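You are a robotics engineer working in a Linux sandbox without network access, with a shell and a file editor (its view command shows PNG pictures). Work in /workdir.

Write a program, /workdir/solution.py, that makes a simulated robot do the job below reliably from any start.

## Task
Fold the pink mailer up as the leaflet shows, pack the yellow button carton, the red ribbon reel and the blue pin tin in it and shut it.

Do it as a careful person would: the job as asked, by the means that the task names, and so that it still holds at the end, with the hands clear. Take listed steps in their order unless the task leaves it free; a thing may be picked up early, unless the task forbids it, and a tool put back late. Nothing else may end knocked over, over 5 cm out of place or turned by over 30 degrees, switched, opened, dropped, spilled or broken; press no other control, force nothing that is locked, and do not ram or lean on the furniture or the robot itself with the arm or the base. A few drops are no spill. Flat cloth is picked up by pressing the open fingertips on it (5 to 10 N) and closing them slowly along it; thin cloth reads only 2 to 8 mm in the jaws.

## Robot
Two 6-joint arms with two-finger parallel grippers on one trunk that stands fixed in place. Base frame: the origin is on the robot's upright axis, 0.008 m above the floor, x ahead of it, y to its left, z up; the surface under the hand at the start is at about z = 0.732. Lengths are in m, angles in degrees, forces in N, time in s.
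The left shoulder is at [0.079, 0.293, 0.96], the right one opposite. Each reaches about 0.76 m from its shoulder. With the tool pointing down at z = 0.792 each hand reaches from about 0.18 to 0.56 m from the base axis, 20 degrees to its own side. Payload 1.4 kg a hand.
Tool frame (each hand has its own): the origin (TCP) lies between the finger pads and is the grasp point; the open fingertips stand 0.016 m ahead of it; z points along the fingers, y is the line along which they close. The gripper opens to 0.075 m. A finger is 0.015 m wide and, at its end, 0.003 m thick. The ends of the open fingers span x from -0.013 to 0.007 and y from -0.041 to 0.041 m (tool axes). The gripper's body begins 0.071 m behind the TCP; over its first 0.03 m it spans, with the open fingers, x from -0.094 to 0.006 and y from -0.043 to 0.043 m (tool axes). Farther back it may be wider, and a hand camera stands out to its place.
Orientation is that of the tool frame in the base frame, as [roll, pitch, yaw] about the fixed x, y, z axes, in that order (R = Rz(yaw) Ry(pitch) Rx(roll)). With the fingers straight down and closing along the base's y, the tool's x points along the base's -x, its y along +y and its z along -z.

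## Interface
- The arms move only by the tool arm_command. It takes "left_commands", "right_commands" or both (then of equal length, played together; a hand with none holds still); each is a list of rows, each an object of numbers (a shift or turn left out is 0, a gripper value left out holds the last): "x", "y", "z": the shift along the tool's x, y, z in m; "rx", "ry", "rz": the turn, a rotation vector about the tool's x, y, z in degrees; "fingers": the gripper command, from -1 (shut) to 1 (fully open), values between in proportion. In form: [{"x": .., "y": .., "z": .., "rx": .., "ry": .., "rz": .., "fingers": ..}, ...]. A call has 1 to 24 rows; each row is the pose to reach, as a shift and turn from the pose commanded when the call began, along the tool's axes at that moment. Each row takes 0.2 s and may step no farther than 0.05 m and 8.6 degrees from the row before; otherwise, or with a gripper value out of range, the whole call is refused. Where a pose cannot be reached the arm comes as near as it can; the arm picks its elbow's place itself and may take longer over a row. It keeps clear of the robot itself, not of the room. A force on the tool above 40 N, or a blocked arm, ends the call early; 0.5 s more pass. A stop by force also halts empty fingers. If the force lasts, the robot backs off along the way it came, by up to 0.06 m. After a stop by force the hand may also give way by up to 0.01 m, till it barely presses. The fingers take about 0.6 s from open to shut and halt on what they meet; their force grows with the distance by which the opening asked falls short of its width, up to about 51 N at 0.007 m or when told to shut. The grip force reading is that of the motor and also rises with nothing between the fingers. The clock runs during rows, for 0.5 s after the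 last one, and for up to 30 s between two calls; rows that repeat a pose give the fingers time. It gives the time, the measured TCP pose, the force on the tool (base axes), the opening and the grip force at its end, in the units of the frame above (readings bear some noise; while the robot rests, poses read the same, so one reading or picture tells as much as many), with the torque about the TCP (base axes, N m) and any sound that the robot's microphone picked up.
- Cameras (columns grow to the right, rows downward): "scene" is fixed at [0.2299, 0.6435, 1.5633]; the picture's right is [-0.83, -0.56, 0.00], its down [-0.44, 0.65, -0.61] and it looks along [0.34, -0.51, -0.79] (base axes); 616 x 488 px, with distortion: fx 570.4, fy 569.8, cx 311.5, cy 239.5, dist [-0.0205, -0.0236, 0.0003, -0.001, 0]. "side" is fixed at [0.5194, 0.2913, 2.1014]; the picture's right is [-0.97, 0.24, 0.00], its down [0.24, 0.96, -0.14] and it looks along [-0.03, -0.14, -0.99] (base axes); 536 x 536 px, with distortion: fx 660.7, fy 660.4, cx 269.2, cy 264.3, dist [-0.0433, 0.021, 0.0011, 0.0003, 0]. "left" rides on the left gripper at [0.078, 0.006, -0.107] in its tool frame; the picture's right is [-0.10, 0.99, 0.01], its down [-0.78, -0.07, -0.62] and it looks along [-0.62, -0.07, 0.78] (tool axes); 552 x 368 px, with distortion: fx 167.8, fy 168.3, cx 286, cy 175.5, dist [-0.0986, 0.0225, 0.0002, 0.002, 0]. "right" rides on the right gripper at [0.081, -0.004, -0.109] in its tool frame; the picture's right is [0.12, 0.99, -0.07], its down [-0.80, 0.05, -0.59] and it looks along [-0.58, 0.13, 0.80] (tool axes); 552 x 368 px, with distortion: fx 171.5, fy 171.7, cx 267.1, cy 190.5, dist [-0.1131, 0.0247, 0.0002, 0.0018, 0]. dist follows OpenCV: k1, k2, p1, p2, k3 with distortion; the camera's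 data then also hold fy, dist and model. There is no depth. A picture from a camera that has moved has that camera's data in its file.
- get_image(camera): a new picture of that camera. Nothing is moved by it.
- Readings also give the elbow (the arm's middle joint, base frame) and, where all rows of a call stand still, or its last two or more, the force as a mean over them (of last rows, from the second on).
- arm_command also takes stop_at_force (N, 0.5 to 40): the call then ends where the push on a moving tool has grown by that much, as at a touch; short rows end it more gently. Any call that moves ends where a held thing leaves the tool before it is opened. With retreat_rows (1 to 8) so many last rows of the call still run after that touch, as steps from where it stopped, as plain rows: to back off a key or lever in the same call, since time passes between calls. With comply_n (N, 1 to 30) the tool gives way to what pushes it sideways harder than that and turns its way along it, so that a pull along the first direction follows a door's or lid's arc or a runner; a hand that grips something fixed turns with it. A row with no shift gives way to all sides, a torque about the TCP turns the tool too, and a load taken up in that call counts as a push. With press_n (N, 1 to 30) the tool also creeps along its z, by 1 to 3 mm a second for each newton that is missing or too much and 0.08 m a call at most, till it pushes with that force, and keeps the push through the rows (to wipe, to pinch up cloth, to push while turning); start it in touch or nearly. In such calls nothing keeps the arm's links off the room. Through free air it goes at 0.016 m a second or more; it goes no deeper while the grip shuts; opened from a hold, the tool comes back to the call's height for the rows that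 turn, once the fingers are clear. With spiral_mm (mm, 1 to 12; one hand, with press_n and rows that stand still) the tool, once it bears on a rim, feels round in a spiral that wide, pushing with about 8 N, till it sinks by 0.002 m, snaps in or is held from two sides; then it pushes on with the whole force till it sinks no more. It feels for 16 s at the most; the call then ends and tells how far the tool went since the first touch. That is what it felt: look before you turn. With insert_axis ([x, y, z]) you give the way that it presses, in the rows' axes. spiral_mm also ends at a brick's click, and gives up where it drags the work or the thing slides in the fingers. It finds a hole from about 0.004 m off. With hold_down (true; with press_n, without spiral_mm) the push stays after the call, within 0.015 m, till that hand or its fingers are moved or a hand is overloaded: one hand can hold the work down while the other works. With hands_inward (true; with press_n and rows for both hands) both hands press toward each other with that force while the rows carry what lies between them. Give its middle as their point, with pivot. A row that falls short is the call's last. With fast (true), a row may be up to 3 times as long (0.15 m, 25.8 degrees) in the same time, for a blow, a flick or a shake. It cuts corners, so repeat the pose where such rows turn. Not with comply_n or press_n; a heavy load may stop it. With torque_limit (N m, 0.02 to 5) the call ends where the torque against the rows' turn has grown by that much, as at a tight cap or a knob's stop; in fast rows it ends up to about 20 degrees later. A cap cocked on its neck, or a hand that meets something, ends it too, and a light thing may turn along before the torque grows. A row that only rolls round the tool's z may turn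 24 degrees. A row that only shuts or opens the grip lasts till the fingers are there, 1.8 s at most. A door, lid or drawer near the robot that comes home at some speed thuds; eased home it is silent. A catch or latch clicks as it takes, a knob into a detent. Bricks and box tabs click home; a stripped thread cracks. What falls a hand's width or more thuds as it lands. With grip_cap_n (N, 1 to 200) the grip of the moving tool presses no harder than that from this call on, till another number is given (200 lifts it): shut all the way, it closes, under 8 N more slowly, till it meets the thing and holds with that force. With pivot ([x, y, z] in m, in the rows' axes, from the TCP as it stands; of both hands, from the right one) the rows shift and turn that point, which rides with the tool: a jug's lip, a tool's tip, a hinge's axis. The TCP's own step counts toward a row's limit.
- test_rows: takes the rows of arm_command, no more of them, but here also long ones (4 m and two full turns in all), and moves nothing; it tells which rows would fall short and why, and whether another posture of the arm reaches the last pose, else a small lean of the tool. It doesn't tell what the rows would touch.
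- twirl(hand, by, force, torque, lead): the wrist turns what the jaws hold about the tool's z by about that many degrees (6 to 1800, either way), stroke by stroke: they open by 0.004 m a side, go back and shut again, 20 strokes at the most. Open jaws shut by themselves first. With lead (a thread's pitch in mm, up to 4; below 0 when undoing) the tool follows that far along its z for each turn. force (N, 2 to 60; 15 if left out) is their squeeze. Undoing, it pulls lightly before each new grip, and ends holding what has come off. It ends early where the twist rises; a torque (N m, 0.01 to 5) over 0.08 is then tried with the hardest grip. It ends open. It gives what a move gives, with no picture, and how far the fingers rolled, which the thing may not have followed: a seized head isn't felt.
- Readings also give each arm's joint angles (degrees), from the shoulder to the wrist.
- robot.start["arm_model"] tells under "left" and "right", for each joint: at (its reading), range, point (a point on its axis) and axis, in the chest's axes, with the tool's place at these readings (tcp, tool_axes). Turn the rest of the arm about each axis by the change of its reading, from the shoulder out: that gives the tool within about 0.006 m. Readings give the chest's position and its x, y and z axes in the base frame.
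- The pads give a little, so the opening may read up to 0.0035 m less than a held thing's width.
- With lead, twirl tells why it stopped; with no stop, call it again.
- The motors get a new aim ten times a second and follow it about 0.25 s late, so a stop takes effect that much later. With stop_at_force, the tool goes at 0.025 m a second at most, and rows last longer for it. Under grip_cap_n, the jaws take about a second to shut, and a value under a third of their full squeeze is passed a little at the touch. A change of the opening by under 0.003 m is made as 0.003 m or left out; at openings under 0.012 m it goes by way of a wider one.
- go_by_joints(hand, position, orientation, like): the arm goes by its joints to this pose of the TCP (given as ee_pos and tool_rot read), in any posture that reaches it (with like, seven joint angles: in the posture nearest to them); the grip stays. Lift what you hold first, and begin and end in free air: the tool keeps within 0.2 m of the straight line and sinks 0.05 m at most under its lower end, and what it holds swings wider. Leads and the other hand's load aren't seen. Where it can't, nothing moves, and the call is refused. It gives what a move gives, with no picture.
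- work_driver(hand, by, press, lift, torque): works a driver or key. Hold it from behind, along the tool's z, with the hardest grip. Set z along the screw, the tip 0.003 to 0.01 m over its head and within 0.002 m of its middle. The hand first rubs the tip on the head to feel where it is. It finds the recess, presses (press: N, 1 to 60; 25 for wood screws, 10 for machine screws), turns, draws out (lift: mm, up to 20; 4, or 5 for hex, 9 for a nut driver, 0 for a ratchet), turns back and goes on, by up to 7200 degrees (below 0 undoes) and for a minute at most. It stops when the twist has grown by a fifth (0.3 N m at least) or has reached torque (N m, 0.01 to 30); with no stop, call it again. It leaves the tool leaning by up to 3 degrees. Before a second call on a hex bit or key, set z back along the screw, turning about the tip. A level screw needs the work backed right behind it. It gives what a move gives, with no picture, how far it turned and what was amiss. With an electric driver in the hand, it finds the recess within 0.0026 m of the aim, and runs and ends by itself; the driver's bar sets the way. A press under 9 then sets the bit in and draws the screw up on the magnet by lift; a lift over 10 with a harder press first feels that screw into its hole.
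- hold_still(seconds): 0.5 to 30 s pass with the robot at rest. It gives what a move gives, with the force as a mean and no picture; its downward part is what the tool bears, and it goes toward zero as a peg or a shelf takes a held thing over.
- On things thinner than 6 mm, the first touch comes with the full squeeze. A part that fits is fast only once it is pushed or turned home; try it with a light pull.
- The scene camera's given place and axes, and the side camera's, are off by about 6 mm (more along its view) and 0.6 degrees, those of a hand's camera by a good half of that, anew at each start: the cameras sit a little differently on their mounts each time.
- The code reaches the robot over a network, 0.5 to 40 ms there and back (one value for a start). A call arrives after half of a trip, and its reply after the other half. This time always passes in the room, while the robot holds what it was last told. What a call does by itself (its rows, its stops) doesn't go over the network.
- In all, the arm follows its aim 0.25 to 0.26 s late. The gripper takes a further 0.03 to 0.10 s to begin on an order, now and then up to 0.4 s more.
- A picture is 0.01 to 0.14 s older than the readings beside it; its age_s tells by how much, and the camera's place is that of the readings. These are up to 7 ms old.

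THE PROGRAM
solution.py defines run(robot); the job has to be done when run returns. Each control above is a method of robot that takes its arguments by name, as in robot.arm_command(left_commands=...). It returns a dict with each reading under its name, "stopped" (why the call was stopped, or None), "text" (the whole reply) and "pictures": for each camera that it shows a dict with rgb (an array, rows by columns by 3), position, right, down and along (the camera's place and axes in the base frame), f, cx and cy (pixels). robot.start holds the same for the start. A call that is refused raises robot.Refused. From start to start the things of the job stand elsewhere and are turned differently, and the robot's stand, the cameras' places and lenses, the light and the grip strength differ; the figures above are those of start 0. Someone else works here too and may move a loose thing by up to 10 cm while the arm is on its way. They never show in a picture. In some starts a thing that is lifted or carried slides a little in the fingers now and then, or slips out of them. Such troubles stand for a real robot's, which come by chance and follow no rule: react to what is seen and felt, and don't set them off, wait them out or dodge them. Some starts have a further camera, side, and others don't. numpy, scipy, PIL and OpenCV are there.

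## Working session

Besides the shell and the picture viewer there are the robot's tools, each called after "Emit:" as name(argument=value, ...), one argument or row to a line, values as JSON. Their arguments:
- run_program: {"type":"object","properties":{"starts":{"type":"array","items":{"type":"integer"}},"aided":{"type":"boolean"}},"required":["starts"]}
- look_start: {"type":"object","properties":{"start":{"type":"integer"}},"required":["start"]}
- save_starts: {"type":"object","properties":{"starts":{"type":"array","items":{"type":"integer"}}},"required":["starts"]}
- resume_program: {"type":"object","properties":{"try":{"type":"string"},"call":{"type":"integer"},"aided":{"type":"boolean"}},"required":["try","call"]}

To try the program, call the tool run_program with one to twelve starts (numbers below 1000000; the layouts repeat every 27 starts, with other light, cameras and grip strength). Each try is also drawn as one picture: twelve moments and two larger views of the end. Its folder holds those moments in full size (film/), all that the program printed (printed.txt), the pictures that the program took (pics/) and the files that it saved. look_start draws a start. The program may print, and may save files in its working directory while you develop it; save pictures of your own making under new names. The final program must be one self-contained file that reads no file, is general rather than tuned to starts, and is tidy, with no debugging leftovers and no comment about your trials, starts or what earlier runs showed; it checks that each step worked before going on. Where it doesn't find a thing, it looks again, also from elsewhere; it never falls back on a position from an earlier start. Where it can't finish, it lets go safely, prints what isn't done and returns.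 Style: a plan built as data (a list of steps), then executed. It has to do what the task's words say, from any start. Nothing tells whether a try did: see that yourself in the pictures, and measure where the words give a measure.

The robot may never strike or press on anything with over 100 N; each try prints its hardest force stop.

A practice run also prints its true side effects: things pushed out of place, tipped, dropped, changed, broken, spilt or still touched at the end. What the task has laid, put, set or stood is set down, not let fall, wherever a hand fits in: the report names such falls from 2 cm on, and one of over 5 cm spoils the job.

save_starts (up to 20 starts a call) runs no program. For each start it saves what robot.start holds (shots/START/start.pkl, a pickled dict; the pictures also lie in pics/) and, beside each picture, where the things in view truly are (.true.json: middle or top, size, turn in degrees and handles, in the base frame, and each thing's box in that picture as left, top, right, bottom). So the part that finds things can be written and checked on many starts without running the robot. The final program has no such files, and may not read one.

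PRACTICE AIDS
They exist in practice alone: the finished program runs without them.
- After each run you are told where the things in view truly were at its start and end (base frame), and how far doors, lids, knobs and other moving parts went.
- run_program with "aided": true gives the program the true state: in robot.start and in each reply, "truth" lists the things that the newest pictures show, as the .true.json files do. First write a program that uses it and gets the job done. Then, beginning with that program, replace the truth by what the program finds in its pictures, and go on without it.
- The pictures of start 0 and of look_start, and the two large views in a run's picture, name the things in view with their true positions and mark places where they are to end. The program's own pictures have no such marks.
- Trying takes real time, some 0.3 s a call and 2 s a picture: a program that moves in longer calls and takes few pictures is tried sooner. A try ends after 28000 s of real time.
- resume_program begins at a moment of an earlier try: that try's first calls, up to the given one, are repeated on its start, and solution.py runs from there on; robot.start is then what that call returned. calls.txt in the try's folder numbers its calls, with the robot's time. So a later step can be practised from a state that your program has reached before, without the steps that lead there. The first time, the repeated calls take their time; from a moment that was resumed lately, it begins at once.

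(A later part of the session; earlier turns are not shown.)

```bash
cd /workdir && ls -la . src dev tmp && wc -l src/*.py && cat src/a_geometry.py src/b_arm.py
```

```text
.:
total 52
drwxr-xr-x  9 agent agent 4096 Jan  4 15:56 .
drwxr-xr-x 22 root  root  4096 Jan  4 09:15 ..
drwxr-xr-x  3 agent agent 4096 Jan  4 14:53 dev
-rwxr-xr-x  1 agent agent   54 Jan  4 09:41 last.sh
-rwxr-xr-x  1 agent agent  216 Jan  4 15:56 logs.sh
drwxr-xr-x  2 agent agent 4096 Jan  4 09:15 pics
drwxr-xr-x 98 agent agent 4096 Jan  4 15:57 runs
drwxr-xr-x 29 agent agent 4096 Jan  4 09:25 shots
-rwxr-xr-x  1 agent agent  461 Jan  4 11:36 show.sh
-rw-r--r--  1 agent agent  111 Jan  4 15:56 solution.py
drwxr-xr-x  3 agent agent 4096 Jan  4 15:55 src
drwxr-xr-x  3 agent agent 4096 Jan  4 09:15 start0
drwxr-xr-x  2 agent agent 4096 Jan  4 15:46 tmp

dev:
total 56
drwxr-xr-x 3 agent agent  4096 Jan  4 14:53 .
drwxr-xr-x 9 agent agent  4096 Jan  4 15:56 ..
drwxr-xr-x 2 agent agent  4096 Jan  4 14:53 __pycache__
-rw-r--r-- 1 agent agent 10614 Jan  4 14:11 arm.py
-rw-r--r-- 1 agent agent  3199 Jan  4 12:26 ex.py
-rw-r--r-- 1 agent agent  4548 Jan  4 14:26 geo.py
-rw-r--r-- 1 agent agent  1637 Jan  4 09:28 kin.py
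-rw-r--r-- 1 agent agent  3669 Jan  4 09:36 model.py
-rw-r--r-- 1 agent agent 10058 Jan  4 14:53 ops.py

src:
total 92
drwxr-xr-x 3 agent agent  4096 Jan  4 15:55 .
drwxr-xr-x 9 agent agent  4096 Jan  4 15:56 ..
drwxr-xr-x 2 agent agent  4096 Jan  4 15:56 __pycache__
-rw-r--r-- 1 agent agent  1748 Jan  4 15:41 a_geometry.py
-rw-r--r-- 1 agent agent  7821 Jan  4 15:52 b_arm.py
-rw-r--r-- 1 agent agent  5322 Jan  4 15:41 c_mailer.py
-rw-r--r-- 1 agent agent 11420 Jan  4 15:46 d_vision.py
-rw-r--r-- 1 agent agent  9452 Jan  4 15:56 e_hand.py
-rw-r--r-- 1 agent agent  3980 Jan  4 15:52 f_job.py
-rw-r--r-- 1 agent agent  7680 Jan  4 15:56 g_survey.py
-rw-r--r-- 1 agent agent  9180 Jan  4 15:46 h_walls.py
-rw-r--r-- 1 agent agent  6150 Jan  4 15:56 hooks.py
-rw-r--r-- 1 agent agent  2745 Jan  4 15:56 z_plan.py

tmp:
total 175328
drwxr-xr-x 2 agent agent      4096 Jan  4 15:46 .
drwxr-xr-x 9 agent agent      4096 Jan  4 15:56 ..
-rw-r--r-- 1 agent agent    793177 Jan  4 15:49 a.png
-rw-r--r-- 1 agent agent      6781 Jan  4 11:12 arm_v1.py
-rw-r--r-- 1 agent agent   1167296 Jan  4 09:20 b.png
-rw-r--r-- 1 agent agent  51713318 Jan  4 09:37 cal.pkl
-rw-r--r-- 1 agent agent       891 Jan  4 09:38 cal7.pkl
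-rw-r--r-- 1 agent agent      2029 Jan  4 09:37 calfit.py
-rw-r--r-- 1 agent agent      2691 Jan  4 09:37 calfit2.py
-rw-r--r-- 1 agent agent      2778 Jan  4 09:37 calfit3.py
-rw-r--r-- 1 agent agent       217 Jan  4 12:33 crop.py
-rw-r--r-- 1 agent agent      1979 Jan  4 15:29 dataset.py
-rw-r--r-- 1 agent agent      1896 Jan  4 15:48 dry.py
-rw-r--r-- 1 agent agent      1012 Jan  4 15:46 fb.py
-rw-r--r-- 1 agent agent      3335 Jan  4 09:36 flatfit.py
-rw-r--r-- 1 agent agent 122425016 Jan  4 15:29 folded.pkl
-rw-r--r-- 1 agent agent      1024 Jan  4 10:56 fric.py
-rw-r--r-- 1 agent agent       698 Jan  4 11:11 kp.py
-rw-r--r-- 1 agent agent       654 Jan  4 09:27 lib.py
-rw-r--r-- 1 agent agent      1113 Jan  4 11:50 maps.py
-rw-r--r-- 1 agent agent       770 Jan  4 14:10 marg.py
-rw-r--r-- 1 agent agent       850 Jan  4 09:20 mont.py
-rw-r--r-- 1 agent agent       742 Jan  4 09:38 offcal.py
-rw-r--r-- 1 agent agent    781930 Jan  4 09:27 ortho1.png
-rw-r--r-- 1 agent agent    812700 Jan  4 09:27 ortho5.png
-rw-r--r-- 1 agent agent    774752 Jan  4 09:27 ortho7.png
-rw-r--r-- 1 agent agent    924531 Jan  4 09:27 ortho8.png
-rw-r--r-- 1 agent agent       865 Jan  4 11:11 plot.py
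-rw-r--r-- 1 agent agent       510 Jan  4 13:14 r.py
-rw-r--r-- 1 agent agent       248 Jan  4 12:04 st.py
-rw-r--r-- 1 agent agent       355 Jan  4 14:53 t1.py
-rw-r--r-- 1 agent agent      1232 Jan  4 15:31 t2.py
-rw-r--r-- 1 agent agent       485 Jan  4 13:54 tl.py
-rw-r--r-- 1 agent agent      2719 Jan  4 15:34 vt.py
-rw-r--r-- 1 agent agent      1239 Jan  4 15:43 vt2.py
-rw-r--r-- 1 agent agent       405 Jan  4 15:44 vt3.py
-rw-r--r-- 1 agent agent       827 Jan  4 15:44 vt4.py
-rw-r--r-- 1 agent agent       797 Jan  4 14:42 wt.py
   61 src/a_geometry.py
  142 src/b_arm.py
  110 src/c_mailer.py
  215 src/d_vision.py
  196 src/e_hand.py
   86 src/f_job.py
  159 src/g_survey.py
  200 src/h_walls.py
   95 src/hooks.py
   79 src/z_plan.py
 1343 total
"""Folds the pink mailer, packs the carton, the reel and the tin in it and shuts it.

Lengths are in millimetres and angles in degrees. Hand poses are written in the mailer's own
frame: u toward the lid, v to the left, w up, from the middle of its base. They are given for
the left hand and mirrored for the right one.
"""
from dataclasses import dataclass, field, replace
from itertools import product

import cv2
import numpy as np
from numpy import interp
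from numpy.linalg import norm
from scipy.spatial.transform import Rotation

X, Y, Z = np.eye(3)
HANDS = ('left', 'right')
OTHER = {'left': 'right', 'right': 'left'}


class Trouble(Exception):
    """A step did not go as it should."""


# ---------------------------------------------------------------- geometry

def unit(v):
    return v / (norm(v, axis=-1, keepdims=True) + 1e-12)


def dot(a, b):
    return (a * b).sum(-1)


def cross(a, b):
    return a[..., [1, 2, 0]] * b[..., [2, 0, 1]] - a[..., [2, 0, 1]] * b[..., [1, 2, 0]]


def rotation(vector):
    return cv2.Rodrigues(np.radians(np.asarray(vector, float)))[0]


def rot(axis, angle):
    return rotation(axis * angle)


def turn(matrix):
    """The rotation vector of a matrix."""
    sine = (matrix - matrix.T)[[2, 0, 1], [1, 2, 0]] / 2
    return unit(sine) * np.degrees(np.arctan2(norm(sine), (np.trace(matrix) - 1) / 2))


def jacobian(function, x, step=1e-3):
    y = function(x)
    return y, np.stack([(function(x + step * e) - y) / step for e in np.eye(len(x))], -1)


def pose_of(picture):
    """A camera's axes and place as its own data give them."""
    left, _, right = np.linalg.svd(np.stack([picture[k] for k in ('right', 'down', 'along')], 1))
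    return left @ right, 1000 * np.array(picture['position'])
from a_geometry import *


# ---------------------------------------------------------------- one arm

JOINTS = [0, 1, 3, 4, 5, 6]                            # the readings of the six joints that move
TIP = 16                                               # from the TCP to the fingertips
STIFFNESS = np.radians([80, 80, 80, 10, 10, 10])       # N m for each degree that a joint lags
FRICTION = np.array([.48, .48, .5, 1.05, 1.05, .78])   # lag of a joint that bears nothing
BINDING = np.array([0, .135, .13, .22, .1, 0])         # more lag, for each N m that it bears
DROOP = np.array([0, .033, .027, .06, .2, 0])          # sag, for each N m that it bears
MASSES = np.array([1.3, .9, .46, .36, .6])
MIDDLE = np.array([380, 100, 820])

# How an arm differs from its readings: name -> (the likeliest values, their spread).
ERRORS = {
    'zeros': ([0] * 6, [1, 1, 1, 3, 3, 3]),
    'play': ([-.2, -.06, -.05, -.08, -.16, -.05], [.05] * 6),
    'shift': ([0] * 3, [20] * 3),
    'tilt': ([0, -.7, 0], [.5, .5, 1.5]),
    'links': ([0] * 7, [6, 2, 2, 2, 2, 2, 2]),
    'warp': ([0] * 9, [.01] * 9),
    'camera turn': ([0] * 3, [.4] * 3),
    'camera shift': ([0] * 3, [3, 3, 4])}


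def tool_pose(reply, side):
    roll, pitch, yaw = reply[f'{side}_tool_rot']
    return 1000 * np.array(reply[f'{side}_ee_pos']), rot(Z, yaw) @ rot(Y, pitch) @ rot(X, roll)


class Arm:
    """Where the fingertips and the hand's camera are for given joint angles, and the reverse."""

    def __init__(self, start, side):
        model = {key: np.array(value) for key, value in start['arm_model'][side].items()}
        chest, centre = np.array(start['chest axes']), np.array(start['chest position'])
        self.home, self.limits = model['at'][JOINTS], model['range'][JOINTS].T
        self.pivots = 1000 * (model['point'][JOINTS] @ chest + centre)
        self.spindles = unit(model['axis'][JOINTS] @ chest)
        self.skews = cross(np.eye(3), self.spindles[:, None])
        place, self.home_axes = tool_pose(start, side)
        self.home_tip = 1000 * (model['tcp'] @ chest + centre) + TIP * self.home_axes[:, 2]
        axes, eye = pose_of(start['pictures'][side])
        self.mount = self.home_axes.T @ axes, (eye - place) @ self.home_axes - TIP * Z
        self.errors = {name: np.array(likely, float) for name, (likely, _) in ERRORS.items()}

    def chain(self, angles):
        """Fingertips, tool axes, and the joints' pivots and spindles, as the robot reckons them."""
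        swing = np.radians(angles - self.home)[:, None, None]
        turns = np.eye(3) + np.sin(swing) * self.skews + (1 - np.cos(swing)) * self.skews @ self.skews
        axes, shift, pivots, spindles = np.eye(3), 0, np.empty((6, 3)), np.empty((6, 3))
        for i in range(6):
            pivots[i], spindles[i] = axes @ self.pivots[i] + shift, axes @ self.spindles[i]
            axes = axes @ turns[i]
            shift = pivots[i] - axes @ self.pivots[i]
        return axes @ self.home_tip + shift, axes @ self.home_axes, pivots, spindles

    def true(self, angles):
        """The same, with the fingertips and the tool axes where they truly are."""
        errors = self.errors
        tip, axes, pivots, spindles = self.chain(angles + errors['zeros'])
        links = np.vstack([unit(np.diff(pivots, axis=0)), spindles[[1, 4]]])
        tip, tilt = tip - MIDDLE, rotation(errors['tilt'])
        tip = tip + errors['links'] @ links + tip @ errors['warp'].reshape(3, 3)
        return tilt @ tip + MIDDLE + errors['shift'], tilt @ axes, pivots + errors['shift'], spindles

    def camera(self, angles):
        tip, axes, _, _ = self.true(angles)
        return (axes @ rotation(self.errors['camera turn']) @ self.mount[0],
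                tip + axes @ (self.mount[1] + self.errors['camera shift']))

    def calibrate(self, sights):
        """Fits the errors to sights of (readings, way of running, camera axes and place, weights)."""
        likely, spread = (np.concatenate(part) for part in zip(*ERRORS.values()))
        ends = np.cumsum([len(values) for values in self.errors.values()])

        def misses(x):
            self.errors = dict(zip(ERRORS, np.split(likely + spread * x, ends)))
            result = [x]
            for readings, running, axes, eye, weights in sights:
                own_axes, own_eye = self.camera(readings + self.errors['play'] * running)
                result.append(weights @ np.r_[turn(own_axes @ axes.T), own_eye - eye])
            return np.concatenate(result)

        x = (np.concatenate(list(self.errors.values())) - likely) / spread
        trust = 1
        for _ in range(3):
            miss, slope = jacobian(misses, x)
            x = x - np.linalg.solve(slope.T * trust @ slope, slope.T * trust @ miss)
            left = (misses(x)[len(x):].reshape(-1, 6) ** 2).mean(1)
            trust = np.r_[np.ones(len(x)), np.repeat(1 / (1 + left / 6), 6)]
        return np.sqrt(np.median(left))

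    def solve(self, tip, axes, angles):
        """Joint angles for a pose, and the miss. At a joint's limit the hand's lean gives way."""
        low, high = self.limits[0] + (6, 6, 25, 6, 6, 6), self.limits[1] - 6
        angles = np.clip(angles, low, high)
        for _ in range(50):
            own_tip, own_axes, pivots, spindles = self.true(angles)
            miss = np.r_[tip - own_tip, 20 * np.radians(turn(axes @ own_axes.T))]
            slope = np.hstack([cross(spindles, own_tip - pivots), 20 * spindles])
            for _ in range(3):
                damping = (1 + .1 * miss @ miss) * np.eye(6)
                step = np.degrees(np.linalg.solve(slope @ slope.T + damping, slope @ miss))
                stuck = (angles <= low) & (step < 0) | (angles >= high) & (step > 0)
                if not stuck.any():
                    break
                slope[stuck] = 0
            angles = np.clip(angles + step * 25 / max(abs(step).max(), 25), low, high)
            if abs(step).max() < .05:
                break
        return angles, norm(miss)

    def lead(self, angles, running):
        """How far the joints must be sent past their aim to make up for friction and weight."""
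        _, axes, pivots, spindles = self.chain(angles)
        centres = np.vstack([(pivots[1:5] + pivots[2:]) / 2, pivots[5] + 40 * axes[:, 2]])
        levers = dot(cross(Z, centres - pivots[:, None]), spindles[:, None])
        borne = np.triu(levers, -1) @ MASSES * 9.81e-3
        return running * (FRICTION + BINDING * abs(borne) - self.errors['play']) - DROOP * borne

    def rods(self, angles, gap):
        """The arm's shape, a rod to a row: start, end, radius. The first two are the camera."""
        tip, axes, pivots, spindles = self.true(angles)
        hand = [((0, 0, -138), (85, 0, -138), 6), ((88, 0, -135), (88, 0, -133), 22),
                ((-44, 0, -117), (-44, 0, -200), 31)]
        hand += [((x, -28, -104), (x, 28, -104), 20) for x in (-12, -44, -76)]
        hand += [((0, sign * (gap / 2 + 2), -3), (x, sign * (gap / 2 + y), -87), 3)
                 for sign in (-1, 1) for x, y in ((3, 3), (0, 15), (-20, 12), (-40, 9), (-60, 6))]
        wrist, elbow = pivots[4], pivots[2]
        arm = [(wrist - 40 * spindles[4], wrist + 30 * spindles[4], 35),
               (pivots[3], wrist + 20 * spindles[4], 33), (elbow, pivots[3], 35), (pivots[1], elbow, 48)]
        return np.array([(*tip + axes @ a, *tip + axes @ b, radius) for a, b, radius in hand]
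                        + [(*a, *b, radius) for a, b, radius in arm])


def clearance(rods, balls):
    """The least distance between rods and balls (rows of centre and radius)."""
    offsets, span = balls[:, None, :3] - rods[:, :3], rods[:, 3:6] - rods[:, :3]
    offsets -= np.clip(dot(offsets, span) / dot(span, span), 0, 1)[..., None] * span
    return (norm(offsets, axis=-1) - rods[:, 6] - balls[:, 3:]).min()
```

```bash
cd /workdir && cat src/c_mailer.py src/d_vision.py
```

```text
from b_arm import *


# ---------------------------------------------------------------- the mailer

HALF_CARD = 1.5


def die_cut():
    """name -> (parent, point on the crease, crease axis, outline), all on the flat blank."""
    def both(half):
        return half + [(u, -v) for u, v in reversed(half)]

    panels = {
        'base': (None, 0 * X, Z, both([(-59, 93.3), (59, 93.3)])),
        'front': ('base', -59 * X, Y,
                  both([(-59, 90), (-121.3, 90), (-121.3, 10.5), (-113.8, 7.5), (-110.6, 1)])),
        'back': ('base', 59 * X, -Y, both([(59, 90), (122.2, 90)])),
        'lid': ('back', 122.2 * X, -Y, both([(122.2, 82), (236.8, 82)])),
        'tuck': ('lid', 236.8 * X, -Y,
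                 both([(236.8, 77), (273, 76.6), (282.5, 73.3), (289.8, 66.5), (293.2, 57)]))}
    for side, sign in zip(HANDS, (1, -1)):
        for name, parent, outline in (
                ('front ear', 'front', [(-62.5, 90), (-62.5, 139.5), (-66, 143), (-103.6, 143),
                                        (-117.7, 118), (-119.3, 90)]),
                ('back ear', 'back', [(62.5, 90), (62.5, 139.5), (66, 143), (104.5, 143),
                                      (118.5, 118), (120.3, 90)]),
                ('outer', 'base', [(-60.5, 93.3), (-60.5, 156.4), (60.5, 156.4), (60.5, 93.3)]),
                ('top', f'{side} outer', [(-56, 156.4), (-56, 163), (56, 163), (56, 156.4)]),
                ('inner', f'{side} top', [(-56, 163), (-53.4, 222.7), (53.4, 222.7), (56, 163)]),
                ('wing', 'lid', [(125, 82), (127, 92), (133.5, 103.3), (147, 118), (172.6, 134.6),
                                 (211.6, 134.6), (229.8, 82)])):
            panels[f'{side} {name}'] = (parent, sign * outline[0][1] * Y, sign * X,
                                        [(u, sign * v) for u, v in outline])
    return panels


class Blank:
    """The panels' shapes: which panel lies where, points along their edges and inside them."""

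    def __init__(self):
        panels = die_cut()
        self.names = list(panels)
        self.creases = [(self.names.index(parent), point, axis)
                        for parent, point, axis, _ in panels.values() if parent]
        self.carries = np.eye(len(panels), dtype=bool)
        for i, (parent, _, _) in enumerate(self.creases, 1):
            self.carries[:, i] |= self.carries[:, parent]
        self.chart = np.full((1280, 1280), 255, np.uint8)
        edges = []
        for i, (_, _, _, outline) in enumerate(panels.values()):
            cv2.fillPoly(self.chart, [np.int32(np.round(2 * np.array(outline))) + 640], i)
            corners = np.c_[outline, np.zeros(len(outline))]
            sides = np.roll(corners, -1, 0) - corners
            up = unit(cross(corners, sides).sum(0))
            for corner, side in zip(corners, sides):
                count = int(norm(side) / 4)
                edges += [(i, corner + (k + .5) / count * side, cross(unit(side), up))
                          for k in range(count)]
        panel, point, normal = map(np.array, zip(*edges))
        plain = (abs(point[:, 1]) < 222) | (abs(abs(point[:, 0]) - 31) > 15)
        self.panel, self.point, self.normal = panel[plain], point[plain], normal[plain]
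        self.cut = self.panel_at(self.point + 1.5 * self.normal) == 255
        grid = np.array(list(product(range(-110, 290, 20), range(-210, 220, 20), [0.])))
        self.inside = grid[self.panel_at(grid) < 255]

    def panel_at(self, points):
        cells = np.clip(2 * points[..., :2] + 640.5, 0, 1279).astype(int)
        return self.chart[cells[..., 1], cells[..., 0]]


BLANK = Blank()


@dataclass
class Mailer:
    """Where the mailer is, and how far each crease is folded."""
    origin: np.ndarray
    yaw: float
    folds: dict = field(default_factory=lambda: dict.fromkeys(BLANK.names[1:], 0.))

    def folded(self, folds):
        return replace(self, folds={**self.folds, **folds})

    def frames(self):
        """For each panel, the turn and the shift that take it from the flat blank to the room."""
        turns, shifts = [rot(Z, self.yaw)], [self.origin]
        for (parent, point, axis), angle in zip(BLANK.creases, self.folds.values()):
            turns.append(turns[parent] @ rot(axis, angle))
            shifts.append(shifts[parent] + (turns[parent] - turns[-1]) @ point)
        return np.array(turns), np.array(shifts)

    def place(self, panels, points):
        turns, shifts = self.frames()
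        return dot(turns[panels], points[:, None]) + shifts[panels]

    def balls(self):
        points = np.vstack([BLANK.inside, (BLANK.point - 2 * BLANK.normal)[BLANK.cut][::3]])
        panels = np.r_[BLANK.panel_at(BLANK.inside), BLANK.panel[BLANK.cut][::3]]
        return np.c_[self.place(panels, points), np.full(len(points), 2)]

    def first_hit(self, eye, points):
        """The panel seen from the eye toward each point; -1 where there is none."""
        turns, shifts = self.frames()
        start = (eye - shifts)[:, None] @ turns
        rays = (points - eye) @ turns
        reach = (HALF_CARD * np.sign(start[..., 2]) - start[..., 2]) / (rays[..., 2] + 1e-9)
        hit = BLANK.panel_at(start + reach[..., None] * rays) == np.arange(len(turns))[:, None]
        hit &= reach > 0
        return np.where(hit.any(0), np.where(hit, reach, np.inf).argmin(0), -1)
from c_mailer import *


# ---------------------------------------------------------------- seeing the mailer

def ramp(value, low, high):
    return np.clip((value - low) / (high - low), 0, 1)


def pinkness(colour):
    red, blue = colour[..., 0], colour[..., 1]
    return ramp(red, .07, .15) * ramp(red, .85, .7) * ramp(blue, -.22, -.12)


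def greyness(colour):
    return ramp(abs(colour[..., :2]).max(-1), .16, .1)


class View:
    """One picture, with the camera's pose and the rods of the arms that may be in its way.

    Colours are kept as log red/green, log blue/green and a little of the log brightness.
    slack is how far the pose may be off (degrees, millimetres).
    """

    def __init__(self, picture, pose, slack, rods, cast=0):
        self.picture, self.pose, self.slack, self.rods, self.cast = picture, pose, slack, rods, cast
        self.axes, self.eye = pose
        red, green, blue = cv2.split(np.log(
            cv2.GaussianBlur(np.float32(picture['rgb']), (0, 0), .6) + 8))
        self.colour = np.float32(np.dstack([red - green, blue - green, .35 * red]) - cast)

    def project(self, points):
        lens = self.picture
        k1, k2, p1, p2, k3 = lens.get('dist', [0] * 5)
        x, y, depth = np.moveaxis((points - self.eye) @ self.axes, -1, 0)
        x, y = x / np.maximum(depth, 1), y / np.maximum(depth, 1)
        r = np.minimum(x * x + y * y, 9)
        gain = 1 + r * (k1 + r * (k2 + r * k3))
        column = lens['f'] * (x * gain + 2 * p1 * x * y + p2 * (r + 2 * x * x))
        row = lens.get('fy', lens['f']) * (y * gain + p1 * (r + 2 * y * y) + 2 * p2 * x * y)
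        sound = (depth > 10) & (r < 9) & (1 + r * (3 * k1 + 5 * k2 * r) > .2)
        return np.where(sound[..., None], np.stack([column, row], -1) + (lens['cx'], lens['cy']), -999)

    def shows(self, pixels):
        return ((pixels > 4) & (pixels < np.array(self.colour.shape[1::-1]) - 5)).all(-1)

    def sample(self, pixels):
        if not pixels.size:
            return np.zeros(pixels.shape[:-1] + (3,))
        return cv2.remap(self.colour, np.float32(pixels), None, cv2.INTER_LINEAR,
                         borderMode=cv2.BORDER_REPLICATE)

    def colours(self, points):
        """The colour toward each point, and whether the point is in plain sight."""
        pixels = self.project(points)
        return self.sample(pixels[None])[0], self.shows(pixels) & ~self.hidden(points)

    def hidden(self, points):
        """Which points lie behind an arm, or close beside it."""
        start, end, radius = self.rods[:, :3], self.rods[:, 3:6], self.rods[:, 6] + 6
        rays = (points - self.eye)[:, None]
        along = unit(rays)
        offset, span = start - self.eye, end - start
        flat = span - dot(span, along)[..., None] * along
        nearest = offset + np.clip(-dot(offset, flat) / (dot(flat, flat) + 1e-9), 0, 1)[..., None] * span
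        depth = np.clip(dot(nearest, along), 0, norm(rays, axis=-1))
        return (norm(nearest - depth[..., None] * along, axis=-1) < radius).any(1)


class Edges:
    """The points on the mailer's edges that a view should show."""

    def __init__(self, view, mailer, among=slice(None)):
        panel, flat, cut = BLANK.panel[among], BLANK.point[among], BLANK.cut[among]
        turns, shifts = (part[panel] for part in mailer.frames())
        point, out = dot(turns, flat[:, None]) + shifts, dot(turns, BLANK.normal[among, None])
        face, ray = turns[..., 2], unit(point - view.eye)
        lift = -HALF_CARD * np.sign(dot(face, ray)) * np.where(cut & (dot(out, ray) < 0), .4, 1)
        flat, point = flat + lift[:, None] * Z, point + lift[:, None] * face
        across = unit(cross(ray, cross(face, out)))
        across *= np.sign(dot(across, out))[:, None]
        pixel = view.project(point)
        tangent = view.project(point + cross(face, out)) - pixel
        normal = unit(tangent[:, ::-1] * (1, -1))
        scale = dot(view.project(point + across) - pixel, normal)
        normal, scale = normal * np.sign(scale)[:, None], abs(scale) + 1e-6
        behind = mailer.first_hit(view.eye, point + across * (2 + 3 / scale)[:, None])
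        keep = view.shows(pixel) & (mailer.first_hit(view.eye, point - 2 * out) == panel)
        crease = abs(dot(mailer.frames()[0][behind, :, 2], face)) < .85
        keep &= (abs(dot(face, ray)) > .12) & (cut | crease | (behind < 0))
        keep[keep] = ~view.hidden(point[keep])
        self.view, self.panel, self.flat, self.pixel = view, panel[keep], flat[keep], pixel[keep]
        self.normal, self.scale, self.outline = normal[keep], scale[keep], behind[keep] < 0
        self.weight = np.minimum(norm(tangent[keep], axis=1), 1)

    def search(self, reach):
        """Where the picture has each edge, within so many pixels, and how clearly (0 to 1)."""
        steps = np.arange(-2 * reach - 6, 2 * reach + 7) / 2
        colour = self.view.sample(self.pixel[:, None] + steps[:, None] * self.normal[:, None])
        pink, steps = pinkness(colour), steps[5:-5]
        change = norm(colour[:, 6:-4] - colour[:, 4:-6], axis=-1)
        score = change * pink[:, 1:-9] * (1 - self.outline[:, None] * pink[:, 10:])
        best = 1 + (score * (1 - .5 * (steps / (reach + 1)) ** 2))[:, 1:-1].argmax(1)
        rows = np.arange(len(best))
        before, at, after = (change[rows, best + k] for k in (-1, 0, 1))
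        fine = np.clip((after - before) / np.maximum(2 * at - before - after, 1e-6), -2, 2) / 4
        return steps[best] + fine, ramp(score[rows, best], .015, .06)


def fit(mailer, views, slack, reaches):
    """Lays the model's edges on those in the views, and moves the cameras within their slack.

    slack: how far x, y, yaw and each fold may be off. Gives the mailer, the share of its outline
    that is borne out, and how firmly the pictures fix the last camera's pose.
    """
    slack = np.r_[slack, np.repeat([view.slack for view in views], 3)]
    moved = np.zeros(len(slack))
    for view in views:
        view.axes, view.eye = view.pose
    for reach in reaches:
        found = []
        for view in views:
            edges = Edges(view, mailer)
            pixels = int(np.ceil(max(2, reach * np.median(np.r_[edges.scale, .5]))))
            offset, clear = edges.search(pixels)
            weight = clear * edges.weight * np.where(edges.outline, 1, .4 * (reach <= 4))
            found.append((edges, edges.pixel + offset[:, None] * edges.normal, clear, weight, pixels))
        for _ in range(2):
            firm, pull, borne, whole = np.zeros((len(slack),) * 2), np.zeros(len(slack)), 0, 20
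            for i, (edges, seen, clear, weight, pixels) in enumerate(found):
                miss, slope = edge_slopes(mailer, edges, seen)
                rows = np.zeros((len(miss), len(slack)))
                own = slope.shape[1] - 6
                rows[:, np.r_[:own, own + 6 * i:own + 6 * i + 6]] = slope
                weight = .5 * weight / (1 + (miss / (.4 + pixels / 5)) ** 2)
                firm, pull = firm + rows.T * weight @ rows, pull + rows.T @ (weight * miss)
                borne += (edges.weight * edges.outline) @ ((abs(miss) < 2) & (clear > .3))
                whole += edges.weight @ edges.outline
            step = np.linalg.solve(firm * np.outer(slack, slack) + np.eye(len(slack)), pull * slack - moved)
            moved, step = moved + step, step * slack
            folds = {name: angle + more for (name, angle), more in zip(mailer.folds.items(), step[3:])}
            mailer = Mailer(mailer.origin + (*step[:2], 0), mailer.yaw + step[2], folds)
            for view, change in zip(views, step[own:].reshape(-1, 6)):
                view.axes, view.eye = rotation(change[:3]) @ view.axes, view.eye + change[3:]
    return mailer, borne / whole, firm[-6:, -6:]


def edge_slopes(mailer, edges, seen):
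    """How far each edge is from where it is seen, and how it moves with the mailer and the camera."""
    view, (turns, shifts) = edges.view, mailer.frames()
    point = mailer.place(edges.panel, edges.flat)
    pixel = view.project(point)
    slope = np.stack([dot(view.project(point + .1 * e) - pixel, edges.normal) * 10 for e in (X, Y, Z)], 1)
    slope *= view.shows(pixel)[:, None]

    def about(pivot):
        return np.radians(cross(point - pivot, slope))

    folds = [about(turns[i] @ pivot + shifts[i]) @ turns[i] @ axis * BLANK.carries[i, edges.panel]
             for i, (_, pivot, axis) in enumerate(BLANK.creases, 1)]
    return dot(seen - pixel, edges.normal), np.column_stack(
        [slope[:, :2], about(mailer.origin)[:, 2], *folds, -about(view.eye), -slope])


def scan_folds(mailer, views, angles):
    """The mailer with the named folds at whichever of their angles the views bear out best."""
    trials = [mailer.folded(dict(zip(angles, trial))) for trial in product(*angles.values())]
    moving = BLANK.carries[[BLANK.names.index(name) for name in angles]].any(0)[BLANK.panel]
    swept = np.vstack([trial.place(BLANK.panel[moving][::4], BLANK.point[moving][::4]) for trial in trials])
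    return trials[np.argmax(sum(support(view, trials, swept) for view in views))]


def support(view, trials, swept):
    """How well each trial's pink area and inner edges agree with the view, around some points."""
    rays = swept - view.eye
    ahead = unit(rays.mean(0))
    plane = np.linalg.svd(ahead[None])[2][1:]
    flat = rays @ plane.T / np.maximum(rays @ ahead, 30)[:, None]
    cell = max(1.2 / view.picture['f'], np.sqrt(np.ptp(flat, axis=0).prod() / 5000))
    grid = np.stack(np.meshgrid(*(np.arange(c.min(), c.max() + 3 * cell, cell) - cell for c in flat.T)), -1)
    points = (view.eye + norm(rays.mean(0)) * (ahead + grid @ plane)).reshape(-1, 3)
    colour, plain = (part.reshape(grid.shape[:2] + part.shape[1:]) for part in view.colours(points))
    pink, square = pinkness(colour), np.ones((3, 3))
    step = norm(cv2.morphologyEx(colour, cv2.MORPH_GRADIENT, square), axis=-1)
    other = (1 - pink) * (1 - greyness(colour))
    area = plain * (pink - other - .2 * (1 - pink))
    edge = plain * cv2.erode(1 - other, square) * EDGE * (ramp(step, E0, E1) - E2)
    drawn = np.float32([trial.first_hit(view.eye, points).reshape(pink.shape) for trial in trials])
    area *= cv2.dilate(drawn.min(0), square, iterations=2) < 0
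    return np.array([area[panels >= 0].sum() + edge[cv2.morphologyEx(panels, cv2.MORPH_GRADIENT, square) > 0].sum()
                     for panels in drawn])


EDGE, E0, E1, E2 = 2, .02, .07, .4


def scan_place(mailer, views, reach, swing):
    """The mailer shifted and turned to where it covers the most pink."""
    panel = BLANK.panel[::7]
    shape = replace(mailer, origin=0 * Z, yaw=0).place(panel, (BLANK.point - 5 * BLANK.normal)[::7])
    steps = np.arange(-reach, reach + 1, 12)
    origins = mailer.origin + np.array(list(product(steps, steps, [0])))
    best = []
    for yaw in mailer.yaw + np.arange(-swing, swing + 1, 6):
        points = origins[:, None] + shape @ rot(Z, yaw).T
        score = 0
        for view in views:
            pixels = view.project(points)
            colour = view.sample(pixels)
            cover = np.maximum(pinkness(colour), .6 * greyness(colour))
            score = score + np.where(view.shows(pixels), cover, .6).sum(1)
        best.append((score.max(), yaw, origins[score.argmax()]))
    _, yaw, origin = max(best, key=lambda trial: trial[0])
    return replace(mailer, origin=origin, yaw=yaw)
```

```bash
cd /workdir && cat src/e_hand.py src/f_job.py
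```

```text
from d_vision import *


# ---------------------------------------------------------------- moving a hand

ROW_TIME = .2
ROW_KEYS = ('x', 'y', 'z', 'rx', 'ry', 'rz', 'fingers')
TRUNK = np.array([(x, y, 832, 20) for x in (110, 150) for y in range(-400, 401, 25)])


def leaning(yaw, pitch, lean):
    """Tool axes. At yaw 0 the jaws close along v and the camera is toward the robot; at yaw -90
    it is outward. Pitch tips the wrist toward the robot, lean tips it outward."""
    return rot(Y, -pitch) @ rot(X, -lean) @ rot(Z, yaw) @ np.diag([-1, 1, -1])


@dataclass(eq=False)
class Way:
    """A pose of the fingertips, their gap, and the force (N) and torque (N m) to exert there."""
    place: tuple
    axes: np.ndarray
    gap: float = 0
    force: tuple = (0, 0, 0)
    torque: tuple = (0, 0, 0)

    def but(self, shift=0, **changes):
        return replace(self, place=np.add(self.place, shift), **changes)

    def back(self, distance):
        """Drawn back along the fingers, exerting nothing."""
        return Way(self.place - distance * self.axes[:, 2], self.axes, self.gap)


def one_finger(place, axes, gap, toward, force=0 * Z, torque=0 * Z):
    """The pose with one fingertip at the place and the other on the given side of it."""
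    half = np.sign(axes[:, 1] @ toward) * axes[:, 1] * gap / 2
    return Way(place + half, axes, gap, force, cross(force, half) / 1000 + torque)


PARK = Way((0, 190, 130), leaning(0, 20, 20))


class Hand(Arm):
    """Drives a soft arm: the joints are sent past their aim by as much as they will lag."""

    def __init__(self, job, side):
        super().__init__(job.robot.start, side)
        self.job, self.side, self.sign = job, side, 1 if side == 'left' else -1
        self.mirror = np.diag([1, self.sign, 1])
        self.sent, self.in_step = tool_pose(job.robot.start, side), True
        self.goal, self.readings, self.gap, self.width = self.home, self.home, 75, 75
        self.running, self.load, self.bias = np.zeros((3, 6))
        self.holding = None

    @property
    def other(self):
        return self.job.hands[OTHER[self.side]]

    @property
    def angles(self):
        return self.readings + self.errors['play'] * self.running

    @property
    def frame(self):
        return rot(Z, self.job.frame.yaw) @ self.mirror

    def in_room(self, way):
        return self.job.frame.origin + self.frame @ way.place, self.frame @ way.axes @ self.mirror

    def from_room(self, tip, axes, gap=0):
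        return Way((tip - self.job.frame.origin) @ self.frame, self.frame.T @ axes @ self.mirror, gap)

    def here(self):
        return self.from_room(*self.true(self.goal)[:2], self.gap)

    def posture(self, way):
        """The joint angles that come nearest to a pose, and by how much they miss it."""
        tip, axes = self.in_room(way)
        starts = (np.r_[self.home[:5], roll] for roll in (0, -90, 90))
        return min((self.solve(tip, axes, start) for start in starts), key=lambda found: found[1])

    def rows(self, track):
        """The command for a track of (joint angles, gap, further angles that bear the load)."""
        start, start_axes = self.sent
        rows = []
        for (goal, self.gap, self.load), (coming, _, _) in zip(track, track[1:] + track[-1:]):
            self.running, self.goal = np.clip(self.running + (goal - self.goal) / .15, -1, 1), goal
            haste = (coming - goal) * (0, 0, 0, .8, .6, .6)
            aim = goal + self.load + self.lead(goal, self.running) + haste
            tip, axes, _, _ = self.chain(np.clip(aim, *self.limits + [[.5], [-.5]]))
            self.sent = tip - TIP * axes[:, 2], axes
            row = np.r_[(self.sent[0] - start) @ start_axes / 1000, turn(start_axes.T @ axes),
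                        np.clip(self.gap / 37.5 - 1, -1, 1)]
            rows.append(dict(zip(ROW_KEYS, row.tolist())))
        return rows

    def reach(self, tip, axes, angles):
        angles, miss = self.solve(tip, axes, angles)
        if miss > 10:
            raise Trouble(f'the {self.side} hand cannot reach that far')
        return angles

    def track(self, ways, speed=50, spin=35, keep=False):
        """Straight lines through the poses. keep: the bias that was learnt goes on."""
        self.bias = self.bias * keep
        (tip, axes, _, _), angles, gap, load = self.true(self.goal), self.goal, self.gap, self.load
        track = []
        for way in ways:
            end, end_axes = self.in_room(way)
            swing = turn(end_axes @ axes.T)
            time = max(norm(end - tip) / speed, norm(swing) / spin, abs(way.gap - gap) / 100)
            shares = np.linspace(0, 1, int(time / ROW_TIME) + 2)[1:]
            path = [angles := self.reach(tip + s * (end - tip), rotation(s * swing) @ axes, angles)
                    for s in shares]
            _, _, pivots, spindles = self.true(angles)
            moments = cross(end - pivots, self.frame @ way.force) / 1000 + self.sign * self.frame @ way.torque
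            end_load = dot(moments, spindles) / STIFFNESS + self.bias
            track += [(step, gap + s * (way.gap - gap), load + s * (end_load - load))
                      for step, s in zip(path, shares)]
            tip, axes, gap, load = end, end_axes, way.gap, end_load
        return track

    def go(self, *ways, grip=None, **how):
        self.job.play({self: self.track(ways, **how)}, grip)

    def swing(self, way):
        """Through free air to a pose, curving round the mailer, the other arm and the trunk."""
        (tip, axes), start = self.in_room(way), self.true(self.goal)[0]
        change = self.reach(tip, axes, self.posture(way)[0]) - self.goal
        rods = self.other.rods(self.other.angles, self.other.width)
        balls = np.vstack([TRUNK, self.job.mailer.balls()] + [
            np.c_[rods[:, :3] * s + rods[:, 3:6] * (1 - s), rods[:, 6]] for s in np.linspace(0, 1, 6)])

        def path(bulge, shares):
            for s in shares:
                angles = self.goal + s * change
                place = start + s * (tip - start) + np.sin(np.pi * s) * self.frame @ bulge
                yield self.solve(place, self.true(angles)[1], angles)[0]

        def risk(bulge):
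            return norm(bulge) + sum(max(0, 25 - clearance(self.rods(angles, way.gap), balls)) ** 2
                                     for angles in path(bulge, np.arange(.1, 1, .115)))

        bulge = 0 * Z if risk(0 * Z) < 50 else min(product((0, -50), (0, 60), (0, 60)), key=risk)
        count = max(*abs(change) / (6, 6, 6, 7, 7, 9), norm(tip - start) / 35) + norm(bulge) / 25 + 3
        shares = (1 - np.cos(np.linspace(0, np.pi, int(count))[1:])) / 2
        self.bias = 0 * self.bias
        self.job.play({self: [(angles, self.gap + s * (way.gap - self.gap), (1 - s) * self.load)
                              for angles, s in zip(path(bulge, shares), shares)]})

    def creep(self, way):
        """Comes to a pose with every joint running one way, and takes out the lag on the way."""
        end = self.reach(*self.in_room(way), self.goal)
        change, run_up = end - self.goal, np.array([.4, .4, .4, .8, .8, .8])
        far = end - np.sign(change) * np.maximum(abs(change), 2.5 * run_up)
        near = end - np.sign(change) * np.maximum(.35 * abs(change), run_up)
        path = np.r_[np.linspace(self.goal, far, 3)[1:], np.linspace(far, near, 6)[1:]]
        self.job.play({self: [(angles, way.gap, 0 * end) for angles in path]})
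        self.bias = np.clip(self.goal - self.angles, -2 * run_up, 2 * run_up)
        self.job.play({self: [(near + s * (end - near), way.gap, s * self.bias) for s in (.25, .5, .75, 1)]})

    def follow(self, ways, limit=12, within=5, grip=None):
        """Goes from pose to pose against a load, leaning in by as much as the fingertips lag."""
        for way in ways:
            for _ in range(4):
                self.go(way, speed=60, keep=True, grip=grip)
                lag, (tip, _, pivots, spindles) = self.goal - self.angles, self.true(self.angles)
                give = np.hstack([cross(spindles, tip - pivots), 50 * spindles]) / 1000 / STIFFNESS[:, None]
                if norm(np.linalg.lstsq(give, self.load + lag, rcond=.02)[0][:3]) > limit:
                    raise Trouble(f'the {self.side} hand is caught on something')
                self.bias = self.bias + .6 * lag
                if norm(self.true(self.goal)[0] - tip) < within:
                    break
                self.running = np.clip(self.running + lag / .3, -1, 1)

    def press(self, way, force):
        self.go(way, *(way.but(force=-share * force * Z) for share in (.3, .65, 1)))
        self.running = 0 * self.running
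        self.job.play({self: [(self.goal, self.gap, self.load)]})

    def park(self):
        if norm(self.here().place - PARK.place) > 15:
            self.swing(PARK)
        if not self.in_step:
            self.job.take(self.job.robot.go_by_joints(
                hand=self.side, position=(self.sent[0] / 1000).tolist(),
                orientation=Rotation.from_matrix(self.sent[1]).as_euler('xyz', degrees=True).tolist()))
            self.in_step = True

    def let_go(self):
        """Stops pushing, opens the jaws if they hold something, backs off and parks."""
        here = self.here()
        free = here.but(gap=min(self.width + 30, 75) if self.width > self.gap + 1 else self.gap)
        self.holding = None
        self.go(here, here, free, free.back(95), speed=100)
        self.park()
from e_hand import *


# ---------------------------------------------------------------- the robot and what it knows

class Job:
    """Both hands, the cameras, and the mailer as it was last seen."""

    def __init__(self, robot):
        self.robot = robot
        self.hands = {side: Hand(self, side) for side in HANDS}
        self.poses = {name: pose_of(picture) for name, picture in robot.start['pictures'].items()}
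        self.casts = dict.fromkeys(self.poses, 0)
        self.mailer = self.frame = self.table = None
        self.loose = set()      # the creases that are broken in and free to swing
        self.clicks = 0

    def take(self, reply):
        for side, hand in self.hands.items():
            hand.readings = np.array(reply[f'{side}_joint angles'])[JOINTS]
            hand.width = 1000 * reply[f'{side}_grip_width']
        self.clicks += str(reply.get('heard')).count('click')
        return reply

    def wait(self, seconds):
        self.take(self.robot.hold_still(seconds=seconds))

    def play(self, tracks, grip=None):
        """Runs the hands' tracks together."""
        count, done = max(map(len, tracks.values())), 0
        tracks = {hand: track + track[-1:] * (count - len(track)) for hand, track in tracks.items()}
        while done < count:
            rows = {f'{hand.side}_commands': hand.rows(track[done:done + 24]) for hand, track in tracks.items()}
            reply = self.take(self.robot.arm_command(**rows, fast=True, **{'grip_cap_n': grip} if grip else {}))
            stopped = reply['stopped'] or next((key for key in reply if 'out of reach' in key), None)
            if not stopped:
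                done += 24
                continue
            for side, hand in self.hands.items():
                hand.sent, hand.in_step = tool_pose(reply, side), False
                tracks.setdefault(hand, [(hand.goal, hand.gap, hand.load)] * count)
            if 'left the tool' not in stopped:
                for hand in tracks:
                    hand.goal, (hand.load, hand.bias) = hand.angles, np.zeros((2, 6))
                raise Trouble(stopped)
            done += int(stopped.split()[3]) - 1

    def view(self, name, slack=None):
        picture = self.robot.get_image(camera=name)['pictures'][name]
        rods = np.vstack([hand.rods(hand.angles, hand.width)[2 * (side == name):]
                          for side, hand in self.hands.items()])
        if name in self.hands:
            pose, usual = self.hands[name].camera(self.hands[name].angles), (.4, 1.2)
        else:
            pose, usual = self.poses[name], (.02, .3)
        return View(picture, pose, slack or usual, rods, self.casts[name])

    def expect(self, folds):
        self.mailer = self.mailer.folded(folds)
        self.loose |= set(folds)

    def look(self, *scans):
        """Finds the mailer anew. Each scan names folds that are in doubt, with the angles to try."""
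        views = [self.view(name) for name in self.poses]
        slack = np.r_[10, 10, 5, [4 * (name in self.loose) for name in self.mailer.folds]]

        def recognise(mailer):
            mailer, quality, _ = fit(mailer, views, slack, (16, 10, 6, 4, 2))
            for scan in scans:
                mailer, quality, _ = fit(scan_folds(mailer, views, scan), views, slack, (10, 6, 4, 2))
            return mailer, quality

        found = recognise(self.mailer)
        if found[1] < .6:
            found = max(found, recognise(scan_place(self.mailer, views, 120, 36)), key=lambda f: f[1])
        if found[1] < .35:
            raise Trouble('the mailer is not in sight')
        self.mailer = self.frame = found[0]
        return views

    def check(self, margin=12):
        """Looks once more just before a touch, in case the mailer has been moved."""
        before = self.frame
        self.look()
        if norm(self.frame.origin - before.origin) + 2 * abs(self.frame.yaw - before.yaw) > margin:
            raise Trouble('the mailer has been moved')
```

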